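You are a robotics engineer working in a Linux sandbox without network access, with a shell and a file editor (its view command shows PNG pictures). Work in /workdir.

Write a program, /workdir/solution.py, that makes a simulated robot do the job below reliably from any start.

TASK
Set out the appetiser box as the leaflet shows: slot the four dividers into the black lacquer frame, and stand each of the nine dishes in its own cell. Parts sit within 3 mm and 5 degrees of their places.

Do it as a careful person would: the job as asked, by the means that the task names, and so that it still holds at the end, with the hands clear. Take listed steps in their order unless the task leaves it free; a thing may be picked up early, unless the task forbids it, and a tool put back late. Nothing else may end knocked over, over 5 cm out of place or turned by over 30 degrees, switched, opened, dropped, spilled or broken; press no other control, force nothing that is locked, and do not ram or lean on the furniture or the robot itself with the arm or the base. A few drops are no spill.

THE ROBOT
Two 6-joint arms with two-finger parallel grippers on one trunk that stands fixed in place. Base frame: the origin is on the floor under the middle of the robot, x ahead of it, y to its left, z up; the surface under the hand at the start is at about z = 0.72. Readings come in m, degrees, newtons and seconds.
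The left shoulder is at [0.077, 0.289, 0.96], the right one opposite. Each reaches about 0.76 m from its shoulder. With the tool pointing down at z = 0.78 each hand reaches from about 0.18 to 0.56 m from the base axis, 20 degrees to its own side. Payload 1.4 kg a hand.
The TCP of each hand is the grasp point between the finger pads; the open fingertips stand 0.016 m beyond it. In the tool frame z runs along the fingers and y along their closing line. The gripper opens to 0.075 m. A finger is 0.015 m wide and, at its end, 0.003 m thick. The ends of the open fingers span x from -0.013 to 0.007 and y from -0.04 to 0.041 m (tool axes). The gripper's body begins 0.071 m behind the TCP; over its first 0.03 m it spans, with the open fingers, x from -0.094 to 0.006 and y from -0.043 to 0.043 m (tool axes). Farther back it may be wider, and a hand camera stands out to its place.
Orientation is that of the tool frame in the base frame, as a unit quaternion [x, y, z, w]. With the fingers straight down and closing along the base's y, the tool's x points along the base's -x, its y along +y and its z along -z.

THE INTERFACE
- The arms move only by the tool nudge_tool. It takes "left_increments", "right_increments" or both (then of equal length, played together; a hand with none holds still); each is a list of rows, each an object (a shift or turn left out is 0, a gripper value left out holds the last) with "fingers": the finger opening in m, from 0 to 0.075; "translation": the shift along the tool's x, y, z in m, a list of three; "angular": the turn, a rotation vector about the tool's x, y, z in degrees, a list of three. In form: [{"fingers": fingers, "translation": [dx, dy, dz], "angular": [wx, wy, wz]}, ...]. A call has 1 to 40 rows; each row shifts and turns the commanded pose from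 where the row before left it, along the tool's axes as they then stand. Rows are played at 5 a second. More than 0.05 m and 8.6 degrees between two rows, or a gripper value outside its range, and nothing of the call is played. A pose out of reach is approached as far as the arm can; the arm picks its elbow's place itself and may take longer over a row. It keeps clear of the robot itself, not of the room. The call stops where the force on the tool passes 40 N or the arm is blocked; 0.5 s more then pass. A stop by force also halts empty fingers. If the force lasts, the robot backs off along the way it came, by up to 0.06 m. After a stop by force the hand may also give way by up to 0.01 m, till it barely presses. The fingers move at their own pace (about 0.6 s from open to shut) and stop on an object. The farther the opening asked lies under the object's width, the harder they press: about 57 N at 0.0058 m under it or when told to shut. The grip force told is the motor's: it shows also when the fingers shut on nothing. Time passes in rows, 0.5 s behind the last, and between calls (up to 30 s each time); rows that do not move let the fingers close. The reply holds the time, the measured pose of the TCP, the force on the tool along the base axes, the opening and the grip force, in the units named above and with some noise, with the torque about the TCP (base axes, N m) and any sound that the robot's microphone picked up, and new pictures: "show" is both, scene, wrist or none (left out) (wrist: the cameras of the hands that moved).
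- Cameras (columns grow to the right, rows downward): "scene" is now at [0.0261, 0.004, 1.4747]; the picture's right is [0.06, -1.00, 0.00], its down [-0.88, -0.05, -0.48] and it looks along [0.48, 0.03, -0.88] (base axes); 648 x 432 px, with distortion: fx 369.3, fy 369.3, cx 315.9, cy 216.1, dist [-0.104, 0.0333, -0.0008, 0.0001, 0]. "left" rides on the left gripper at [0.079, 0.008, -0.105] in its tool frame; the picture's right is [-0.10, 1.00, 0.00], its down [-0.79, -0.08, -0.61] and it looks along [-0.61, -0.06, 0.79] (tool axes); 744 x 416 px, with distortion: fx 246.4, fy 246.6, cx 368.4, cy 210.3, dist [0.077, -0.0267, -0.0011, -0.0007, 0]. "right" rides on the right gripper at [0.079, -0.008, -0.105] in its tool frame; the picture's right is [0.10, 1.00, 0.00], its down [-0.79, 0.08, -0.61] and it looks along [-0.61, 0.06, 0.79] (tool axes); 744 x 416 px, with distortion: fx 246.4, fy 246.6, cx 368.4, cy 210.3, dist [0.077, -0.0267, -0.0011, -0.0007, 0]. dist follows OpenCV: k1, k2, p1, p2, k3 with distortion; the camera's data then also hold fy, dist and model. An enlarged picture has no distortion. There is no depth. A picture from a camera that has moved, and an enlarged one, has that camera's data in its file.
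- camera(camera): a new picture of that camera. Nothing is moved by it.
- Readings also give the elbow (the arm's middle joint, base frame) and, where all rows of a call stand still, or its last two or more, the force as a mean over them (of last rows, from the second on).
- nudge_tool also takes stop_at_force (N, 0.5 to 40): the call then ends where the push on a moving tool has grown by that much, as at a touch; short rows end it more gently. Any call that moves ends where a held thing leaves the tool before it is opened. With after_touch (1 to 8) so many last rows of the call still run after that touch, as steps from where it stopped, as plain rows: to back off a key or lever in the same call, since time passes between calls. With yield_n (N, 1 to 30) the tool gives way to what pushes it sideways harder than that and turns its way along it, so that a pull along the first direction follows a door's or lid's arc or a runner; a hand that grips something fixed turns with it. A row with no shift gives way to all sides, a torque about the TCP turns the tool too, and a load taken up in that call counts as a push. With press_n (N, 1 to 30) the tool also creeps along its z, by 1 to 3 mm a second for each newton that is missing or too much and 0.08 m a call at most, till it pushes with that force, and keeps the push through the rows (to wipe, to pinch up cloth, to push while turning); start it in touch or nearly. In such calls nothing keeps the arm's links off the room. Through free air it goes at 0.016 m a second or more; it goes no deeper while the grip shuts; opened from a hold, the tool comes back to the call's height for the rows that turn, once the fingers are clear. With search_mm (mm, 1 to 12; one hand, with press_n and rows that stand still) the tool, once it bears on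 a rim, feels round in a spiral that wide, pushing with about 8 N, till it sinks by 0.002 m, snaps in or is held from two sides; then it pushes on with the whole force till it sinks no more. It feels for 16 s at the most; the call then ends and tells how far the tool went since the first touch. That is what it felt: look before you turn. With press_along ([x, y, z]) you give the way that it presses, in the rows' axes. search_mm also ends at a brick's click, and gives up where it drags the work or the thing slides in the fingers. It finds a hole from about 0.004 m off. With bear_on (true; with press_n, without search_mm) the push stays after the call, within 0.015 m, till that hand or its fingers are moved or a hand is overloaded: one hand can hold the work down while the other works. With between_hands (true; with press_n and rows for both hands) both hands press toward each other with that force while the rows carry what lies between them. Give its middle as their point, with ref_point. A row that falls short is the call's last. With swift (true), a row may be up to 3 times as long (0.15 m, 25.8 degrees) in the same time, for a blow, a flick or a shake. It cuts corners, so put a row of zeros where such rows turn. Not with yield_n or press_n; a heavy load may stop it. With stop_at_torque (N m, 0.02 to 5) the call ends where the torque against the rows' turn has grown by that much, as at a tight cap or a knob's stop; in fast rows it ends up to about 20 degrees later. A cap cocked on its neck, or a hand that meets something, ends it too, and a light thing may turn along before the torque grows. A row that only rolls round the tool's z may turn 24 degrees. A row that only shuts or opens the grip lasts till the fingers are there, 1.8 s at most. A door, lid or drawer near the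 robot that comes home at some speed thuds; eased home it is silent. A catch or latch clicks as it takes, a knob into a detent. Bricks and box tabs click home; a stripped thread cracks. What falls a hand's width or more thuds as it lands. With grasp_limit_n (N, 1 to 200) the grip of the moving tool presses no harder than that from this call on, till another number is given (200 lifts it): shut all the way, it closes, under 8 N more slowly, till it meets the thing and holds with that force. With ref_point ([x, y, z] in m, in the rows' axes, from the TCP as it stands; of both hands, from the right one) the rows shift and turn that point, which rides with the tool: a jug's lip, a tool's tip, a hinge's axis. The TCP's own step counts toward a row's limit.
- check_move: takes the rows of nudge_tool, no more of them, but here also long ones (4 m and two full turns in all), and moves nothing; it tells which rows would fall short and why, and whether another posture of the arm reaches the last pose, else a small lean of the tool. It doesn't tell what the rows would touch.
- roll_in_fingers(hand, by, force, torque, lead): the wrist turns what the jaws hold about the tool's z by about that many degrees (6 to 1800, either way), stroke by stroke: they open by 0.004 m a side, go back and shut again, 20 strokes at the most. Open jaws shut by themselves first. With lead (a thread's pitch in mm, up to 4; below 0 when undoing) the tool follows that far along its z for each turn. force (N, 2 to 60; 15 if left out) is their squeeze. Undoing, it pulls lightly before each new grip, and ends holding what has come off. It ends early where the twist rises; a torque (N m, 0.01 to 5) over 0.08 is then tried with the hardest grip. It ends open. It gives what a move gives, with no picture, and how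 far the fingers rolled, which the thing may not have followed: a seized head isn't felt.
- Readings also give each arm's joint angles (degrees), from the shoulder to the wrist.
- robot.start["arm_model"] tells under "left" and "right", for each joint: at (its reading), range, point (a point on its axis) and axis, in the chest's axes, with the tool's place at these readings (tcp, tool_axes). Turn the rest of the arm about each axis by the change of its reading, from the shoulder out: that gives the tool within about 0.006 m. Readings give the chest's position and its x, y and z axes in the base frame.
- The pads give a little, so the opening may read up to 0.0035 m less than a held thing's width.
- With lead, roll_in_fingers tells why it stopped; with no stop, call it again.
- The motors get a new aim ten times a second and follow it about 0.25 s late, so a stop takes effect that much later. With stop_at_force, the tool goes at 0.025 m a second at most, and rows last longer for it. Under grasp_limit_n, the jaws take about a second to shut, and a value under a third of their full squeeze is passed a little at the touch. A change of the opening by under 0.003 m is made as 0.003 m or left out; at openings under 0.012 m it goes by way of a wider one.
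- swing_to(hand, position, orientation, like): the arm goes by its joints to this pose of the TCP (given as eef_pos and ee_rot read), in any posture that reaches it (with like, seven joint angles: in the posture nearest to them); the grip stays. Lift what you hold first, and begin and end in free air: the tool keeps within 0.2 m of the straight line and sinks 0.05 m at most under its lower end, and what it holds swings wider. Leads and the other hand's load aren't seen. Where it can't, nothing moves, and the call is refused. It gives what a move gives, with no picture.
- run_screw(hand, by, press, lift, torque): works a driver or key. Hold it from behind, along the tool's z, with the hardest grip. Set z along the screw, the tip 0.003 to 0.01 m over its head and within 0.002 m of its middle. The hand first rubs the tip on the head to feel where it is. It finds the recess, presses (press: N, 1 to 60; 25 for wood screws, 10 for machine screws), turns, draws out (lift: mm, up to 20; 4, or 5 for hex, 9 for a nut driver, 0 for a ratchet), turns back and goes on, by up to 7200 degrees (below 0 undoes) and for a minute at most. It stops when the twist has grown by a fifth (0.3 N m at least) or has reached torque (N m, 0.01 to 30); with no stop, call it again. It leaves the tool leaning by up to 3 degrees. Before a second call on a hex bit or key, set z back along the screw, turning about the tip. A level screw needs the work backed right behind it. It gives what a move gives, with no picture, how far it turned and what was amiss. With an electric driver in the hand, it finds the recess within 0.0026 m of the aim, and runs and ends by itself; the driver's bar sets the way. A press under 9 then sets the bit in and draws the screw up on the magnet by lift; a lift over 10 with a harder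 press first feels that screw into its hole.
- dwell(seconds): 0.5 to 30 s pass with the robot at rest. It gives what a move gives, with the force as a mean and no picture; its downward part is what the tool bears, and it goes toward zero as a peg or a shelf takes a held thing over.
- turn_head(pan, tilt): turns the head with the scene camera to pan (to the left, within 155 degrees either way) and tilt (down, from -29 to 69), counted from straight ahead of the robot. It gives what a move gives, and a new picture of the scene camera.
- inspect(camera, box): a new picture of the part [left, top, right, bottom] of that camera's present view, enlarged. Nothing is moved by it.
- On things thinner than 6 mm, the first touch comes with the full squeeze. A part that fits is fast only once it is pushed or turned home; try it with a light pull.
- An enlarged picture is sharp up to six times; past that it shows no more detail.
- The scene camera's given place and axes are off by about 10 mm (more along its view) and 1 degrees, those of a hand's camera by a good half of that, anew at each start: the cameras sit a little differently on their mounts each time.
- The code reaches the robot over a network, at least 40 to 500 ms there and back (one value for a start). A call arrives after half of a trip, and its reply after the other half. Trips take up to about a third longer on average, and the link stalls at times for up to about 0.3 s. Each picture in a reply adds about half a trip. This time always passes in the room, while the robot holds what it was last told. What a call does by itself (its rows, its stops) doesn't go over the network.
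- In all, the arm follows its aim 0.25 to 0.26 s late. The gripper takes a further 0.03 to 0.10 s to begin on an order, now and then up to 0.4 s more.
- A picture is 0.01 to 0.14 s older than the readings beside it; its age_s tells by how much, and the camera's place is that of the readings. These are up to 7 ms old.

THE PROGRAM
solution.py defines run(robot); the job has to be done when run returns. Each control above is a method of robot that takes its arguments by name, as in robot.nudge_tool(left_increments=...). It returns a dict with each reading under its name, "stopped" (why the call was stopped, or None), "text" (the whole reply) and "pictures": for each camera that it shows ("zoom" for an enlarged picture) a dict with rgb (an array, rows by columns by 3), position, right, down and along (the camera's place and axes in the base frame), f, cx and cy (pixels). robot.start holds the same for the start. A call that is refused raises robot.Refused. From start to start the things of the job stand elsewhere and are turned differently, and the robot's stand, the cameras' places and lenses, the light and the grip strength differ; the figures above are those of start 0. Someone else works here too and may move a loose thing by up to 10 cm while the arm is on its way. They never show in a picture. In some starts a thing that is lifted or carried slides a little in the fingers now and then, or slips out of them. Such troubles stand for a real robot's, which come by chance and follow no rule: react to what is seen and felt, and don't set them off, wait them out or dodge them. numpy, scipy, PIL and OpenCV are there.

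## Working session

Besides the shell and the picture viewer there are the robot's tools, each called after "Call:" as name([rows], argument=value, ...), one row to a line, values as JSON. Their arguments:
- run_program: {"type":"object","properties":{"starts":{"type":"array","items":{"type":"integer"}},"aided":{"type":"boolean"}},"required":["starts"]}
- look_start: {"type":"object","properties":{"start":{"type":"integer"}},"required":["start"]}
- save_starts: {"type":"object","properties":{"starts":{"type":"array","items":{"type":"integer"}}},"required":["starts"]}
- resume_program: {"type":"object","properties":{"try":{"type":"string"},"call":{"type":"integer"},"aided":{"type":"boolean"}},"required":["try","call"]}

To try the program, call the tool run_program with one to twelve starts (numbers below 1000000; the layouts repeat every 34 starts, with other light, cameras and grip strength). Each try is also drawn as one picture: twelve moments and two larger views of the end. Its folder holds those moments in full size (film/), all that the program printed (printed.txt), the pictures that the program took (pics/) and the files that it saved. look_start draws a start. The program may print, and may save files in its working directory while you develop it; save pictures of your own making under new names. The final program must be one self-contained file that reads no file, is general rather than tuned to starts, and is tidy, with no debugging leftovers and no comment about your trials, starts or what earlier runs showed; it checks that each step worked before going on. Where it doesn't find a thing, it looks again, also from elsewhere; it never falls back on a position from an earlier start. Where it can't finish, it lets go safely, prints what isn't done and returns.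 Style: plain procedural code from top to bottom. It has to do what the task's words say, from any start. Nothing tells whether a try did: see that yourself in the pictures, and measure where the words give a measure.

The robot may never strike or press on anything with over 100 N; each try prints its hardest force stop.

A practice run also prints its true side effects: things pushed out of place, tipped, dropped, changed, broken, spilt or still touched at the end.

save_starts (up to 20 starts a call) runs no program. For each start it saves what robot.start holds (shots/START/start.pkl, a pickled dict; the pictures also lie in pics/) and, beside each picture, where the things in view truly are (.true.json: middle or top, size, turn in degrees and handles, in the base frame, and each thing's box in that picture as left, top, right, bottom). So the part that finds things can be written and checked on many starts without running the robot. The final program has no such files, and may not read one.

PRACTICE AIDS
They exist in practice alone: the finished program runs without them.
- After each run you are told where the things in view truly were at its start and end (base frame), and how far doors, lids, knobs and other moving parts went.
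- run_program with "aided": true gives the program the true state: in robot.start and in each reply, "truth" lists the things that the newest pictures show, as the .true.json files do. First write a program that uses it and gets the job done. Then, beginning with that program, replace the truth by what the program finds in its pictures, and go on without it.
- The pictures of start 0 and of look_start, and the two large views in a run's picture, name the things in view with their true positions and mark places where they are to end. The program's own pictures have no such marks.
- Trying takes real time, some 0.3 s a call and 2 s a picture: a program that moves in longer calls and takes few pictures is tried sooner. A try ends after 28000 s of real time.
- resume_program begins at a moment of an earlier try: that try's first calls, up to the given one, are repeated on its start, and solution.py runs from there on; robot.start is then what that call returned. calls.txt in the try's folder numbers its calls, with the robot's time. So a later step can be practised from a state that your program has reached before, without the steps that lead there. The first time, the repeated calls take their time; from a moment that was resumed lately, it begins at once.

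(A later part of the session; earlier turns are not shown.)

```bash
cd /workdir && cat dev/p7_plan.py dev/p8_dishes.py
```

```text
# ---------------------------------------------------------------- keeping clear

CAMERA_BODY = np.array([[x, y, z] for x, z in ((0.098, -0.118), (0.088, -0.101), (0.072, -0.098), (0.04, -0.1))
                        for y in (-0.015, 0.015)])
GRIPPER_BODY = np.array([[x, y, -0.071] for x in np.linspace(-0.094, 0.014, 5) for y in (-0.043, 0, 0.043)])


def prism(place, half=(0, 0), radius=0.0, top=0.0):
    """A thing on the table: a rectangle, grown by a radius, up to a height."""
    return SimpleNamespace(pose=on_table(np.r_[place, 0][:3]), half=np.array(half), radius=radius, top=top)


def dish_prism(spot):
    return prism(spot, radius=DISH_RADIUS, top=FRAME_FLOOR + DISH_TOP)


def frame_prism(place):
    return prism(place, (FRAME_HALF, FRAME_HALF), top=FRAME_TOP)


def fixtures(bot):
    """The plate that the arms stand on, the rack and the dividers in it."""
    return ([prism([-0.14, 0], (0.3, 0.44), top=0.145)]
            + [prism(place, (0.125, 0.026), top=0.008) for place in bot.rack]
            + [prism(place, (BAR_HALF, BAR_THICK / 2), top=0.028) for places in bot.bars.values() for place in places])


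def gaps(points, thing):
    """How far points of the room are from a thing; below 0 inside it."""
    local = (points - thing.pose[:3, 3]) @ thing.pose[:3, :3]
    beyond = np.abs(local[:, :2]) - thing.half
    beside = norm(np.maximum(beyond, 0), axis=1) + np.minimum(beyond.max(1), 0) - thing.radius
    above = local[:, 2] - thing.top
    return np.where((beside > 0) & (above > 0), np.hypot(beside, above), np.maximum(beside, above))


def clearance(T, width, things):
    """The least gap between the open hand and the table or the things on it."""
    fingers = [finger_corners(width, side) for side in (-1, 1)]
    points = apply(T, np.vstack([CAMERA_BODY, GRIPPER_BODY, *fingers, *[(f[:2] + f[[5, 2]]) / 2 for f in fingers]]))
    return min([points[:, 2].min() - TABLE] + [gaps(points, thing).min() for thing in things])


def flat(spots):
    return np.c_[spots, np.full(len(spots), TABLE)]


def foot_height(bot, spot):
    return FRAME_FLOOR * (gaps(flat([spot]), frame_prism(bot.state[FRAME]))[0] < 0)


def obstacles(bot, name=None, spot=None):
    """All things but the named dish. For a grip at a spot inside the frame, the fingertips may dip into it."""
    frame = frame_prism(bot.state[FRAME])
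    if spot is not None and foot_height(bot, spot):
        frame.top -= 0.012
    return [dish_prism(at) for other, at in bot.dishes.items() if other != name] + fixtures(bot) + [frame]


# ---------------------------------------------------------------- bringing the frame within reach

WORK_AREA = np.array([[0.355, -0.045, -0.2], [0.435, 0.025, 0.2]])  # least and most x, y and turn
FRAME_EDGE = np.vstack([edge([FRAME_HALF, -FRAME_HALF - 0.006, 0], [FRAME_HALF, FRAME_HALF + 0.006, 0], 20)[:, :3]
                        @ turned(90 * quarter).T for quarter in range(4)])


def within_reach(place):
    return bool(((WORK_AREA[0] < place) & (place < WORK_AREA[1])).all())


def swept(way):
    return np.vstack([apply(on_table(place), FRAME_EDGE) for place in way])


def in_the_way(way, thing, margin):
    """Whether the frame ends too near a thing, or comes too near it and nearer than it began."""
    first, least, last = (gaps(points, thing).min() for points in way)
    return last < margin or least < min(margin, first - 0.002)


def plan_drag(bot):
    """The frame's places on its way to the work area, and the dishes that must make room."""
    start, options = bot.state[FRAME], []
    for x in (0.37, 0.385, 0.4, 0.415):
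        for y in (-0.03, -0.01, 0.01):
            for corner in ((0.5, 0.5, 0.5), (0.2, 0.8, 0.3), (0, 1, 0), (0, 1, 1), (0.8, 0.2, 0.5)):
                goal = np.array([x, y, 0.0])
                way = np.vstack([np.linspace(start, start + corner * (goal - start), 9)[:-1],
                                 np.linspace(start + corner * (goal - start), goal, 9)])
                points = swept(way[:1]), swept(way), swept(way[-1:])
                blocking = [name for name, spot in bot.dishes.items() if in_the_way(points, dish_prism(spot), 0.018)]
                faults = sum(in_the_way(points, thing, 0.012) for thing in fixtures(bot))
                overhang = max(0.0, bot.table_edge + 0.01 - points[1][:, 0].min())
                length = norm(np.diff(way[:, :2], axis=0), axis=1).sum()
                options.append((10 * faults + 300 * overhang + len(blocking) + 4 * length + 8 * (x + y), way, blocking))
    return min(options, key=lambda option: option[0])[1:]


def plan_wall_grip(bot, way):
    """The hand and the pinch on a wall that take the frame farthest along its way, and how far."""
    things = [dish_prism(spot) for spot in bot.dishes.values()] + fixtures(bot)
    pull, options = heading(way[-1] - way[0]), []
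    for hand, quarter, along, yaw, tilt in product(SIDE, range(4), (-0.07, 0, 0.07), (0, 180), (0, 12, 24, 36)):
        wall = pose(rotation=turned(90 * quarter)) @ tool_pose([along, FRAME_HALF - 0.0045, FRAME_TOP], yaw, tilt)
        poses = [on_table(place) @ wall for place in way]
        if leeway(hand, shifted(poses[0], 0.08 * UP)) < 8 or clearance(poses[0], 0.036, things) < 0.006:
            continue
        count = next((i for i, T in enumerate(poses) if leeway(hand, T) < 10), len(way))
        lever = abs((poses[0][:2, 3] - way[0][:2]) @ turned(pull)[:2, 1])
        options.append((count - 10 * lever - 10 * abs(along) - tilt / 30, count, hand, wall))
    _, count, hand, wall = max(options, key=lambda option: option[0], default=(0, 0, None, None))
    if count < 3:
        raise Trouble("no wall of the frame can be gripped")
    return hand, wall, count


def drag_frame(bot, way):
    hand, wall, count = plan_wall_grip(bot, way)
    note('   drag', hand, count, wall[:3, 3], tool_angles(wall).round(), way[0], way[8], way[-1])
    travel(bot, hand, shifted(on_table(way[0]) @ wall, 0.08 * UP), 0.036)
    for height in (0.03, 0.0):
        if not see_frame(bot, [look(bot, hand)]) or norm(bot.state[FRAME][:2] - way[0][:2]) > 0.02:
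            raise Trouble("the frame is not where it was")
        move(bot, hand, shifted(on_table(bot.state[FRAME]) @ wall, height * UP), step=0.01)
    if not 0.005 < grip(bot, hand, 0.0, grasp_limit_n=200) < 0.012:
        raise Trouble("the fingers did not close on the frame's wall")
    move(bot, hand, *[on_table(place) @ wall for place in way[1:count]], step=0.01)
    end = on_table(way[count - 1]) @ wall
    note('   lag', mm((end - tool_now(bot, hand))[:3, 3]), bot.reply[hand + '_ft_force'])
    further = shifted(end, 0.6 * (end - tool_now(bot, hand))[:3, 3] * [1, 1, 0])
    if leeway(hand, further) > 10:
        move(bot, hand, further, step=0.003)
    frame = tool_now(bot, hand) @ inv(wall)
    assume(bot, FRAME, np.r_[frame[:2, 3], np.radians(heading(frame[:, 0]))], [0.006, 0.006, 0.06])
    grip(bot, hand, 0.026)
    move(bot, hand, shifted(tool_now(bot, hand), 0.08 * UP), step=0.015)
    see_frame(bot, [look(bot, hand)])
    note('   dragged', bot.state[FRAME])


# ---------------------------------------------------------------- the dishes

PITCH = 2 * GROOVE
CELLS = {name: PITCH * np.array([1 - i // 3, 1 - i % 3]) for i, name in enumerate(DISH_COLOURS)}
DISH_GRIP_HEIGHT, DISH_SQUEEZE, DISH_CARRY = 0.040, 28, 0.07
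DISH_TILTS = (-20, -10, 0, 5, 10, 15, 20, 25, 30, 35, 40, 45, 50, 55, 60, 63)
DISH_SLIDE = (0.003, 0.0005, 0.003, 0.01, 0.06, 0.001)


def rim_outline(eye):
    angle = np.linspace(0, 2 * np.pi, 60, endpoint=False)
    out = np.c_[np.cos(angle), np.sin(angle), 0 * angle]
    return np.vstack([np.hstack([radius * out + DISH_RIM * UP, way * np.cross(UP, out), 0 * out])
                      for radius, way in ((DISH_RADIUS, 1), (DISH_INNER, -1))])


def cell_spot(bot, name):
    return apply(on_table(bot.state[FRAME]), np.r_[CELLS[name], 0])[:2]


def see_dish(bot, camera, place, slack=None):
    close = look_at(bot, camera, apply(place(bot.state), box_corners([-0.032, -0.032, 0.03], [0.032, 0.032, 0.045])))
    return see(bot, [close], place, rim_outline, (30, 0.33 if camera == "scene" else 0.5), slack, (60, 30, 14))


def see_standing_dish(bot, camera, foot):
    return see_dish(bot, camera, lambda state: on_table(state[TARGET], foot))


def see_held_dish(bot, hand):
    reading = read_pose(bot.reply, hand)
    return see_dish(bot, hand, lambda state: true_tool(state, hand, reading) @ in_hand(bot, state), (HELD, DISH_SLIDE))


def nearer_hand(spot):
    return min(SIDE, key=lambda hand: norm(spot - ARM_BASE[hand]))


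def viewpoints(bot, hand, spot):
    """Up to three poses from which the hand's camera sees a spot of the table well."""
    out = spot - ARM_BASE[hand]
    tilt = np.clip((norm(out) - 0.44) * 190, 0, 30)
    over = ARM_BASE[hand] + min(norm(out), 0.605) * out / norm(out)
    poses = [tool_pose(np.r_[over - 0.02 * turned(heading(out) + swing)[:2, 0], TABLE + height], heading(out) + swing, tilt)
             for swing, height in ((0, 0.13), (-40, 0.13), (40, 0.13), (0, 0.18), (-90, 0.13), (90, 0.13))]
    return islice((T for T in poses if leeway(hand, T) > 0 and can_reach(bot, hand, T)), 3)


def examine(bot, hand, name):
    """Brings the hand's camera over a dish and measures where it and its neighbours stand now."""
    spot = bot.dishes[name]
    foot = foot_height(bot, spot)
    for T in viewpoints(bot, hand, spot):
        travel(bot, hand, T, 0.075)
        view = look(bot, hand)
        seen = find_dishes(bot, view, foot)
        bot.bare |= find_bare_table(bot, view)
        if name in seen and norm(seen[name][0] - spot) < 0.04:
            bot.dishes.update({other: at for other, (at, sure) in seen.items() if sure > 3 and norm(at - spot) < 0.2})
            assume(bot, TARGET, np.r_[seen[name][0], 0], [0.003, 0.003, 0.001])
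            if see_standing_dish(bot, hand, foot):
                bot.dishes[name] = bot.state[TARGET][:2].copy()
                return
    raise Trouble(f"the {name} dish is not where it was")


def dish_grip(spot, foot, yaw, tilt):
    """At a steep tilt the fingers take the dish nearer their ends, which gains reach."""
    short = np.clip((tilt - 40) * 0.0005, 0, 0.011)
    return on_table(np.r_[spot, np.radians(yaw)], foot) @ tool_pose([-short, 0, DISH_GRIP_HEIGHT], tilt=tilt)


def dish_grips(hand, spot, foot, tilt, things):
    """The worth and yaw of each grip at this tilt that has room, best first."""
    options = []
    for swing in range(-90, 91, 10):
        yaw = heading(spot - ARM_BASE[hand]) + swing
        T = dish_grip(spot, foot, yaw, tilt)
        room = min(leeway(hand, T), leeway(hand, shifted(T, DISH_CARRY * UP)))
        gap = clearance(T, 0.062 if foot else 0.07, things) if room > (2 if tilt > 55 else 8) else 0
        if gap > 0.004:
            options.append((min(room, 20) / 20 + min(gap, 0.012) / 0.004 - (swing / 70) ** 2, yaw))
    return sorted(options, reverse=True)


def plan_carry(bot, hand, name, spots, tilts):
    """The first of the spots that the dish can be taken to, with the tilt and both yaws for it."""
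    start = bot.dishes[name]

    def grips_at(spot, tilt):
        return dish_grips(hand, spot, foot_height(bot, spot), tilt, obstacles(bot, name, spot))

    def reachable(spot, tilt, grips):
        while grips and not can_get_to(bot, hand, dish_grip(spot, foot_height(bot, spot), grips[0][1], tilt)):
            grips.pop(0)
        return bool(grips)

    picks = {tilt: grips_at(start, tilt) for tilt in tilts}
    for spot in spots:
        puts = {tilt: grips_at(spot, tilt) for tilt in tilts if picks[tilt]}
        worth = {tilt: picks[tilt][0][0] + puts[tilt][0][0] - abs(tilt) / 15 for tilt in puts if puts[tilt]}
        for tilt in sorted(worth, key=worth.get, reverse=True):
            if reachable(start, tilt, picks[tilt]) and reachable(spot, tilt, puts[tilt]):
                return SimpleNamespace(spot=spot, tilt=tilt, take_yaw=picks[tilt][0][1], put_yaw=puts[tilt][0][1])
    return None


def take_dish(bot, hand, name, yaw, tilt):
    foot = foot_height(bot, bot.dishes[name])
    width = 0.063 if foot else 0.07
    over = max(0.028, 0.0015 * tilt - 0.01)

    def goal(height):
        return dish_grip(bot.state[TARGET][:2], foot + height, yaw, tilt)

    move(bot, hand, goal(max(over, 0.06)), goal(over), fingers=width)
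    if not see_standing_dish(bot, hand, foot):
        raise Trouble(f"the {name} dish has gone from under the hand")
    move(bot, hand, goal(0.02), goal(0.0), step=0.008)
    if tilt <= 30 and not see_standing_dish(bot, hand, foot):
        raise Trouble(f"the {name} dish is not between the fingers")
    close_on_dish(bot, hand, foot)


def close_on_dish(bot, hand, foot):
    yaw, tilt, _ = tool_angles(tool_now(bot, hand))
    seen = inv(on_table(np.r_[bot.state[TARGET][:2], np.radians(yaw)], foot)) @ tool_now(bot, hand)
    note('   close', mm(np.r_[seen[:3, 3], tool_angles(seen)]))
    seen[1, 3] = 0.0
    bot.grasp = inv(seen)
    assume(bot, HELD, 0.0, [0.001, 0.0005, 0.001, 0.01, 0.01, 0.001])
    grip(bot, hand, 0.0, grasp_limit_n=DISH_SQUEEZE)
    if not holds_dish(bot, hand):
        raise Trouble("the fingers did not close on a dish")


def holds_dish(bot, hand):
    return 0.035 < opening(bot, hand) < 0.062 and bot.reply[hand + "_finger_force"] > DISH_SQUEEZE / 4


def carry_dish(bot, hand, *goals, step=0.02):
    carry(bot, hand, *goals, step=step)
    if not holds_dish(bot, hand):
        raise Trouble("the dish has slipped from the fingers")


def bring_dish(bot, hand, stand):
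    """Lifts the held dish, over its neighbours unless it is nearly there, to 2.5 cm above where it is to stand."""
    start = held_now(bot, hand)
    carry_dish(bot, hand, shifted(start, 0.01 * UP), step=0.005)
    far = norm((stand - start)[:2, 3]) > 0.015
    over = [shifted(T, (TABLE + DISH_CARRY - T[2, 3]) * UP) for T in (start, stand) if far]
    carry_dish(bot, hand, *over, shifted(stand, 0.025 * UP))


def stand_dish(bot, hand, name, stand):
    """Eases the held dish down the last millimetres and lets go."""
    carry_dish(bot, hand, shifted(stand, 0.004 * UP), shifted(stand, -0.003 * UP), step=0.003)
    bot.dishes[name] = held_now(bot, hand)[:2, 3]
    grip(bot, hand, 0.063 if foot_height(bot, stand[:2, 3]) else 0.07)


def put_in_cell(bot, hand, name, yaw, aim):
    """Steers the held dish by eye to the middle of its cell, plus aim, and stands it there, anew while it is off."""
    def stand(height=0.0):
        return on_table(np.r_[cell_spot(bot, name) + aim + trim, np.radians(yaw)], FRAME_FLOOR + height)

    def miss(held):
        if not see_frame(bot, [look(bot, hand)], held_now(bot, hand) if held else None):
            raise Trouble("the frame is not where it was")
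        if held:
            bot.cov[HELD, HELD] += np.diag(np.square(DISH_SLIDE)) / 50
            see_held_dish(bot, hand)
            note('   miss', mm(np.r_[held_now(bot, hand)[:2, 3] - cell_spot(bot, name) - aim, held_now(bot, hand)[2, 3] - TABLE - FRAME_FLOOR]), 'held', mm(np.r_[bot.state[HELD][:3], np.degrees(bot.state[HELD][3:])]))
            return held_now(bot, hand)[:2, 3] - cell_spot(bot, name) - aim
        assume(bot, TARGET, np.r_[bot.dishes[name], 0], [0.003, 0.003, 0.001])
        if not see_standing_dish(bot, hand, FRAME_FLOOR):
            raise Trouble(f"the {name} dish does not stand in its cell")
        note('   stood', mm(np.r_[(bot.state[TARGET][:2] - cell_spot(bot, name)) @ on_table(bot.state[FRAME])[:2, :2], 0]), true_miss(bot, name))
        return bot.state[TARGET][:2] - cell_spot(bot, name) - aim

    trim = np.zeros(2)
    bring_dish(bot, hand, stand())
    miss(True)
    carry_dish(bot, hand, stand(0.004), step=0.008)
    trim -= 0.6 * np.clip(miss(True), -0.006, 0.006)
    for enough in (0.0013, 0.0014, 0.0016, 0.0018, np.inf):
        stand_dish(bot, hand, name, stand())
        error = miss(False)
        if norm(error) < enough:
            break
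        trim -= 0.6 * np.clip(error, -0.006, 0.006)
        close_on_dish(bot, hand, FRAME_FLOOR)
        carry_dish(bot, hand, stand(0.007), step=0.004)
    rise(bot, hand)


def put_on_spot(bot, hand, name, yaw, spot):
    stand = on_table(np.r_[spot, np.radians(yaw)], foot_height(bot, spot))
    bring_dish(bot, hand, stand)
    stand_dish(bot, hand, name, stand)
    rise(bot, hand)


def move_dish(bot, hand, name, plan, aim=None):
    """Carries out a plan, into the cell if an aim is given. After a setback the dish goes back where it stood."""
    take_dish(bot, hand, name, plan.take_yaw, plan.tilt)
    origin = bot.dishes.pop(name)
    try:
        if aim is None:
            put_on_spot(bot, hand, name, plan.put_yaw, plan.spot)
        else:
            put_in_cell(bot, hand, name, plan.put_yaw, aim)
    except Trouble:
        bot.fallen.add(name)
        if holds_dish(bot, hand):
            put_on_spot(bot, hand, name, plan.take_yaw, origin)
        raise


def parking_spots(bot, hand, name, keep_clear):
    """Bare spots in easy reach, away from other things and from the points to keep clear; nearest first."""
    spots = GRID[::10, ::10][bot.bare[::10, ::10]]
    spots = spots[((bot.area[0] < spots) & (spots < bot.area[1])).all(1)]
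    for thing in obstacles(bot, name):
        spots = spots[gaps(flat(spots), thing) > DISH_RADIUS + 0.03]
    spots = spots[norm(spots[:, None] - keep_clear[:, :2], axis=2).min(1, initial=1.0) > DISH_RADIUS + 0.035]
    reach = norm(spots - ARM_BASE[hand], axis=1)
    cost = norm(spots - bot.dishes[name], axis=1) + 3 * np.maximum(np.abs(reach - 0.4) - 0.08, 0)
    return [spots[i] for i in np.argsort(cost) if 0.26 < reach[i] < 0.54]


def put_aside(bot, name, keep_clear, hand=None):
    """Moves a dish to a free spot; where its neighbours leave no room for the hand, one of them goes first."""
    spot = bot.dishes[name]
    if hand is None:
        hand = nearer_hand(spot)
        examine(bot, hand, name)
    plan = plan_carry(bot, hand, name, parking_spots(bot, hand, name, keep_clear), DISH_TILTS)
    note('   aside', name, hand, plan)
    if plan is None:
        lane = np.linspace(spot, spot + 0.17 * (ARM_BASE[hand] - spot) / norm(ARM_BASE[hand] - spot), 9)
        loose = {other: norm(lane - at, axis=1).min() for other, at in bot.dishes.items()
                 if other != name and not foot_height(bot, at)}
        if min(loose.values(), default=1.0) > 0.09:
            raise Trouble(f"the {name} dish is out of reach")
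        name = min(loose, key=loose.get)
        examine(bot, hand, name)
        plan = plan_carry(bot, hand, name, parking_spots(bot, hand, name, np.vstack([keep_clear, flat(lane)])), DISH_TILTS)
        note('   aside first', name, hand, plan)
        if plan is None:
            raise Trouble(f"there is no room to grip the {name} dish")
    move_dish(bot, hand, name, plan)


def set_dish(bot, name, aim):
    """Takes a dish to its cell or, if the hand can't do that in one go, nearer to it."""
    spot, cell = bot.dishes[name], cell_spot(bot, name)
    for other, at in bot.dishes.items():
        if other != name and norm(at - cell) < GROOVE:
            return put_aside(bot, other, flat([spot]))
    hand = min(SIDE, key=lambda hand: max(norm(cell - ARM_BASE[hand]), norm(spot - ARM_BASE[hand])))
    examine(bot, hand, name)
    plan = plan_carry(bot, hand, name, [cell], [tilt for tilt in DISH_TILTS if tilt <= 30])
    note('   set', name, hand, plan)
    if plan is None:
        put_aside(bot, name, flat([spot]), hand)
    else:
        move_dish(bot, hand, name, plan, aim)
```

```bash
cd /workdir && cat dev/p8_fallen.py dev/p8_stray.py
```

```text
# ---------------------------------------------------------------- finding what has fallen

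def changes(bot, height):
    """For each place near the job, how its colour differs from before the fall, and from the bare table."""
    (now, valid), (before, was_valid) = (top_view(bot, view, height) for view in (turn_head(bot, HEAD_TURNS[0]), bot.before))
    near = ((bot.area[0] - [0.06, 0.05] < GRID) & (GRID < bot.area[1] + [0.15, 0.05])).all(2)
    return np.array([now - before, now]) @ SHADE_RED_YELLOW.T * (valid & was_valid & near)[..., None]


def edge_field(view, blur, tint):
    """At each pixel a vector that is 1 long on the crest of a clear edge.

    It points the way in which the tint rises or, with no tint, at twice the angle of the edge's normal.
    """
    tone = cv2.GaussianBlur(view.tone @ np.float32(tint)[:, None] if tint.any() else view.tone, (0, 0), blur)
    slope = np.atleast_3d(cv2.Sobel(tone, -1, 1, 0) + 1j * cv2.Sobel(tone, -1, 0, 1)) * blur / 8
    crest = cv2.dilate((np.abs(slope) ** 2).sum(2), np.ones(2 * [2 * int(blur) + 1]))
    field = (slope * (np.abs(slope) if tint.any() else slope)).sum(2) * (view.hidden == 0) / (crest + (0.12 + 0.15 * tint.any()) ** 2)
    field[[0, -1]] = field[:, [0, -1]] = 0
    return np.float32(np.dstack([field.real, field.imag]))


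def edge_support(bot, view, outline, rotations, centres, blur):
    """For each rotation and centre of a thing, how well the picture's edges follow its outline, from 0 to 1."""
    camera, middle, tint = true_camera(bot, bot.state, view), centres.mean(0), outline(np.ones(3))[0, 6:]
    field = edge_field(view, max(0.7, blur * view.focal[0] / norm(camera[:3, 3] - middle)), tint)
    fold, support = 1 if tint.any() else 2, []
    for rotation in rotations:
        edges = outline((camera[:3, 3] - middle) @ rotation)
        T = inv(camera) @ pose(middle, rotation)
        points = apply(T, edges[:, :3])
        normal = (project(view, apply(T, edges[:, :3] + 1e-4 * edges[:, 3:6])) - project(view, points)) @ [1j, -1]
        pixels = project(view, np.float32(points) + np.float32((centres - middle) @ camera[:3, :3])[:, None])
        seen = sample(field, pixels).view(np.complex64)[..., 0] * np.complex64(np.exp(-1j * fold * np.angle(normal)))
        support.append((np.abs(seen) * (np.maximum(seen.real, 0) / (np.abs(seen) + 1e-6)) ** (32 / fold**2)).mean(1))
    return np.array(support)


def find_pose(bot, views, outline, rotations, centres, wobble):
    """The best of many poses of a thing, refined, and the support that pictures from several places give it.

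    wobble is about half the step between the rotations, about the thing's own axes.
    """
    def scores(rotations, centres, blur):
        return np.mean([edge_support(bot, view, outline, rotations, centres, blur) for view in views], 0)

    random, coarse, found = np.random.default_rng(0), scores(rotations, centres, 0.0016), []
    worth = coarse.max(1)
    while len(found) < 10 and worth.max() > 0:
        rotation, centre = rotations[worth.argmax()], centres[coarse[worth.argmax()].argmax()]
        worth[np.array(rotations)[:, :, 2] @ rotation[:, 2] > 0.85] = 0
        for size in (1.0, 0.7, 0.5, 0.35, 0.25):
            turns = [rotation, *(rotation @ Rotation.from_rotvec(size * random.normal(0, wobble, (16, 3)), True).as_matrix())]
            places = centre + np.vstack([np.zeros(3), size * random.normal(0, 0.003, (80, 3))])
            fine = scores(turns, places, 0.0003 + 0.0008 * size)
            turn, place = np.unravel_index(fine.argmax(), fine.shape)
            rotation, centre = turns[turn], places[place]
        places = centre + random.normal(0, 0.0008, (60, 3))
        found.append((np.mean([edge_support(bot, view, outline, [rotation], places, 0.0003).max() for view in views]), pose(centre, rotation)))
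    note('   poses', [(float(round(s, 2)), T[:3, 2].round(1).tolist()) for s, T in sorted(found, key=lambda f: -f[0])[:5]])
    return max(found, key=lambda option: option[0], default=(0.0, None))


def lattice(*ranges):
    return np.array(list(product(*ranges)))


# ---------------------------------------------------------------- standing a fallen dish up

DISH_MIDDLE = 0.022
CIRCLE = np.array([turned(yaw)[:, 0] for yaw in range(0, 360, 10)])
BOWL = [radius * CIRCLE + (height - DISH_MIDDLE) * UP for radius, height in (
    (0.0185, 0.0), (0.0238, 0.0095), (DISH_RADIUS, 0.02), (DISH_RADIUS, DISH_RIM))]


def loop_edges(corners, count):
    """Evenly spaced points round a polygon, each with the edge's direction."""
    corners = np.vstack([corners, corners[:1]])
    way = np.r_[0, np.cumsum(norm(np.diff(corners, axis=0), axis=1))]
    points = np.array([np.interp(np.linspace(0, way[-1], count + 1), way, axis) for axis in corners.T]).T
    return np.hstack([(points[1:] + points[:-1]) / 2, np.diff(points, axis=0)])


def bowl_outline(eye):
    """The silhouette of a dish about its middle, and the near half of an end that faces the eye."""
    points = np.vstack(BOWL)
    flattened = (points - eye) @ np.linalg.svd([eye])[2][1:].T / ((eye - points) @ eye)[:, None]
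    edges = [loop_edges(points[cv2.convexHull(np.float32(flattened), returnPoints=False)[:, 0]], 60)]
    if abs(eye[2]) > 0.3 * norm(eye):
        end = loop_edges(BOWL[-1], 36) if eye[2] > 0 else loop_edges(BOWL[0], 24)
        edges.append(end[end[:, :2] @ eye[:2] > 0.01 * norm(eye[:2])])
    return np.vstack(edges)


def fit_fallen_dish(bot, views, spot, food_in_sight):
    rotations = [turned(yaw, -lean) for lean in (range(0, 55, 18) if food_in_sight else range(36, 181, 18))
                 for yaw in np.arange(0, 360, 18 / max(np.sin(np.radians(lean)), 0.05))]
    centres = np.r_[spot, TABLE] + lattice(*2 * [np.linspace(-0.032, 0.032, 17)], np.linspace(0.022, 0.058, 7))
    return find_pose(bot, views, bowl_outline, rotations, centres, (8, 8, 0))


def dish_box(spot):
    return box_corners(np.r_[spot - 0.045, TABLE], np.r_[spot + 0.045, TABLE + 0.06])


def locate_fallen_dish(bot, name):
    """The hand that is nearer to a dish that has turned up somewhere, and the pose of the dish's middle."""
    score = ring_mean(norm(changes(bot, DISH_MIDDLE) * [1, 2, 2], axis=3).min(0).clip(0, 1), 0, 0.022)
    for spot in bot.dishes.values():
        score[norm(GRID - spot, axis=2) < 0.035] = 0
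    note('   changed', GRID[peaks(score, 0.12, 0.03)].round(3).tolist(), score[peaks(score, 0.12, 0.03)])
    for spot in GRID[peaks(score, 0.2, 0.03)][:4]:
        hand, views = nearer_hand(spot), []
        for T in viewpoints(bot, hand, spot):
            travel(bot, hand, T, 0.075)
            views.append(look_at(bot, hand, dish_box(spot)))
        keep_views(bot, views, spot)
        food, sure = find_dishes(bot, look(bot, hand), FRAME_FLOOR).get(name, (spot, 0))
        note('   food', food, sure)
        support, dish = fit_fallen_dish(bot, views, spot, sure > 3 and norm(food - spot) < 0.035) if views else (0.0, None)
        if support > 0.38 and all(norm(dish[:2, 3] - at) > 0.03 for at in bot.dishes.values()):
            return hand, dish
        park(bot, hand)
    raise Trouble(f"the fallen {name} dish is not to be found")


def room_for(hand, T, width, things):
    """The open hand's clearance at a pose, or 0 if the arm can't come down onto it."""
    within = min(leeway(hand, T), leeway(hand, shifted(T, DISH_CARRY * UP))) > 4 and abs(tool_angles(T)[0]) < 165
    return clearance(T, width, things) if within else 0.0


def work_place(bot, hand, name, things):
    """A free spot and a yaw at which the hand can tilt far round a dish, and those tilts."""
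    spots = parking_spots(bot, hand, name, np.zeros((0, 3)))
    for span, spot, swing, least in product((80, 70, 60), spots, (0, -30, 30, -60, 60, -90, 90), (-30, -20, -40, -10)):
        yaw = heading(spot - ARM_BASE[hand]) + swing
        ends = [tool_pose(np.r_[spot, TABLE + 0.028], yaw, tilt) for tilt in (least, least + span)]
        if all(room_for(hand, T, 0.075, things) > 0.009 for T in ends) and all(can_get_to(bot, hand, T) for T in ends):
            return spot, yaw, range(least, least + span + 1, 10)
    raise Trouble(f"there is no room to turn the {name} dish")


def fallen_dish_grips(hand, dish, things):
    """The cost, pose and opening of each grip across the dish or from end to end that has room."""
    for yaw, tilt in product(heading(dish[:, 2]) + np.arange(0, 360, 15), range(-40, 61, 10)):
        across = abs(turned(yaw)[:, 1] @ dish[:3, 2])
        for short, width in product((0.0, 0.006, 0.012), (0.075, 0.064)) if not 0.2 < across < 0.97 else ():
            T = tool_pose(dish[:3, 3], yaw, tilt) @ pose([0, 0, -short])
            gap = room_for(hand, T, width, things)
            if gap > 0.002:
                yield 1000 * (short + 2 * max(0.0, 0.008 - gap) - 0.7 * width) + 30 * min(across, 1 - across), T, width


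def plan_turn(bot, hand, name, dish):
    """The grip and the set-down that leave the dish upright or, failing that, lying so that it can be turned next."""
    things = obstacles(bot, name, dish[:2, 3])
    spot, yaw, tilts = work_place(bot, hand, name, obstacles(bot, name))
    aims = [tool_pose(np.zeros(3), yaw, tilt) for tilt in tilts] + [tool_pose(np.zeros(3), yaw + swing) for swing in (-90, 90)]
    options = []
    for (cost, take, width), aim in product(fallen_dish_grips(hand, dish, things), aims):
        axis, middle = (aim @ inv(take) @ dish)[:3, 2:].T
        lean = heading([axis[2], norm(axis[:2])])
        if abs(wrapped(lean, 90)) < 32 and abs(axis @ turned(yaw)[:, 1]) < 0.3:
            height = DISH_MIDDLE * abs(axis[2]) + DISH_RADIUS * norm(axis[:2])
            put = shifted(aim, np.r_[spot, TABLE + height] - middle)
            options.append((cost + 60 * round(lean / 90) + abs(wrapped(lean, 90)), take, width, put))
    for _, take, width, put in sorted(options, key=lambda option: option[0])[:200]:
        way = [shifted(T, DISH_CARRY * UP) for T in (take, put)] + [put]
        if room_for(hand, put, 0.075, things) > 0.004 and can_reach(bot, hand, way[0], take, *way):
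            note('   turn', tool_angles(take).round(), (take[:3, 3] - dish[:3, 3]).round(3), width, 'put', put[:3, 3], tool_angles(put).round(), tilts)
            return take, width, put
    raise Trouble(f"there is no room to grip the fallen {name} dish")


def rescue_dish(bot, name):
    """Finds a dish that has fallen and, unless it has landed on its foot, turns it toward upright."""
    hand, dish = locate_fallen_dish(bot, name)
    note('   fallen', name, hand, dish[:3, 3], dish[:3, 2], true_things(bot).get(name + ' dish'))
    spot = bot.dishes[name] = dish[:2, 3]
    if dish[2, 2] > 0.98 and dish[2, 3] < TABLE + foot_height(bot, spot) + DISH_MIDDLE + 0.005:
        bot.fallen.discard(name)
        return
    take, width, put = plan_turn(bot, hand, name, dish)
    travel(bot, hand, shifted(take, 0.05 * UP), width)
    near = dish[:3, 3] + lattice(*3 * [np.linspace(-0.006, 0.006, 7)])
    support = edge_support(bot, look_at(bot, hand, dish_box(spot)), bowl_outline, [dish[:3, :3]], near, 0.001).max()
    note('   still there', support)
    if support < 0.2:
        raise Trouble(f"the {name} dish has gone from under the hand")
    move(bot, hand, take, step=0.006)
    grip(bot, hand, 0.0, grasp_limit_n=DISH_SQUEEZE)
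    for goals, step in (([shifted(T, DISH_CARRY * UP) for T in (take, put)], 0.02), ([shifted(put, 0.01 * UP)], 0.02), ([shifted(put, -0.002 * UP)], 0.003)):
        if not holds_dish(bot, hand):
            raise Trouble("the dish is not in the fingers")
        move(bot, hand, *goals, step=step)
    grip(bot, hand, 0.075)
    rise(bot, hand, DISH_CARRY)
    if (put @ inv(take) @ dish)[2, 2] > 0.7:
        bot.fallen.discard(name)


# ---------------------------------------------------------------- picking a fallen divider up

BAR_MIDDLE = pose([BAR_HALF, 0, BAR_HEIGHT / 2])
BAR_BOX = np.array([BAR_HALF, BAR_THICK / 2, BAR_HEIGHT / 2])


def find_stray_bar(bot, colour):
    """The x, y and turn of the strip that has most newly taken on the divider's colour, and by how much."""
    change, now = changes(bot, 0.015)
    gain = change[..., 1] if colour == "red" else (change[..., 0] - change[..., 1]) * (now[..., 1] < 0.3)
    turns = np.arange(-90, 90, 2)
    scores = np.array([strip_means(np.tanh(gain / 0.25), turn, 2 * BAR_HALF, 0.008, [(0, 0)])[0] for turn in turns])
    turn, *spot = np.unravel_index(scores.argmax(), scores.shape)
    return np.r_[GRID[tuple(spot)], np.radians(turns[turn])], scores.max()


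def plain_bar(eye, colour):
    """The silhouette of a divider about its middle, and that of the lit face that is turned to the eye."""
    face = np.sign(eye) * BAR_BOX * np.eye(3)[1 + np.abs(eye[1:]).argmax()]
    return np.vstack([box_outline(-BAR_BOX + lift.clip(0), BAR_BOX + lift.clip(None, 0), eye, 0.008, BAR_TINT[colour])
                      for lift in (0 * face, 1.8 * face)])


def ends_and_notches(eye, colour):
    """The edges that run across a divider about its middle: those of its ends and of its two notches."""
    edges = plain_bar(eye, colour)
    side, face = (1 if colour == "red" else -1) * BAR_BOX[2], np.sign(eye[1])
    for x, way in product((-GROOVE, GROOVE), (-1, 1)):
        x += way * BAR_THICK / 2
        ends = np.array([[x, face * BAR_BOX[1] * np.sign(way * (eye[0] - x)), z] for z in (0, side)])
        edges = np.vstack([edges, edge(*ends[::int(way * face * np.sign(side))], 5, BAR_TINT[colour])])
    return edges[np.abs(edges[:, 3]) < 0.5]


def fit_stray_bar(bot, views, colour, place):
    """The support for and the pose of the middle of a divider that lies anyhow."""
    rotations = [turned(np.degrees(place[2]) + yaw, tilt, roll)
                 for yaw, tilt, roll in product(range(-6, 7, 2), range(-14, 15, 2), (-22, 0, 22, 90))]
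    centres = apply(on_table(place), lattice((0,), np.linspace(-0.042, 0.042, 29), np.linspace(0.002, 0.044, 15)))
    support, bar = find_pose(bot, views, lambda eye: plain_bar(eye, colour), rotations, centres, (3, 0.7, 0.7))
    flips, centres = [bar[:3, :3], bar[:3, :3] @ turned(roll=180)], apply(bar, lattice(np.arange(-0.07, 0.07, 0.001), (0,), (0,)))
    across = np.mean([edge_support(bot, view, lambda eye: ends_and_notches(eye, colour), flips, centres, 0.0013) for view in views], 0)
    flip, centre = np.unravel_index(across.argmax(), across.shape)
    note('   across', across.max(1))
    return support, pose(centres[centre], flips[flip]), across.max(1)
```

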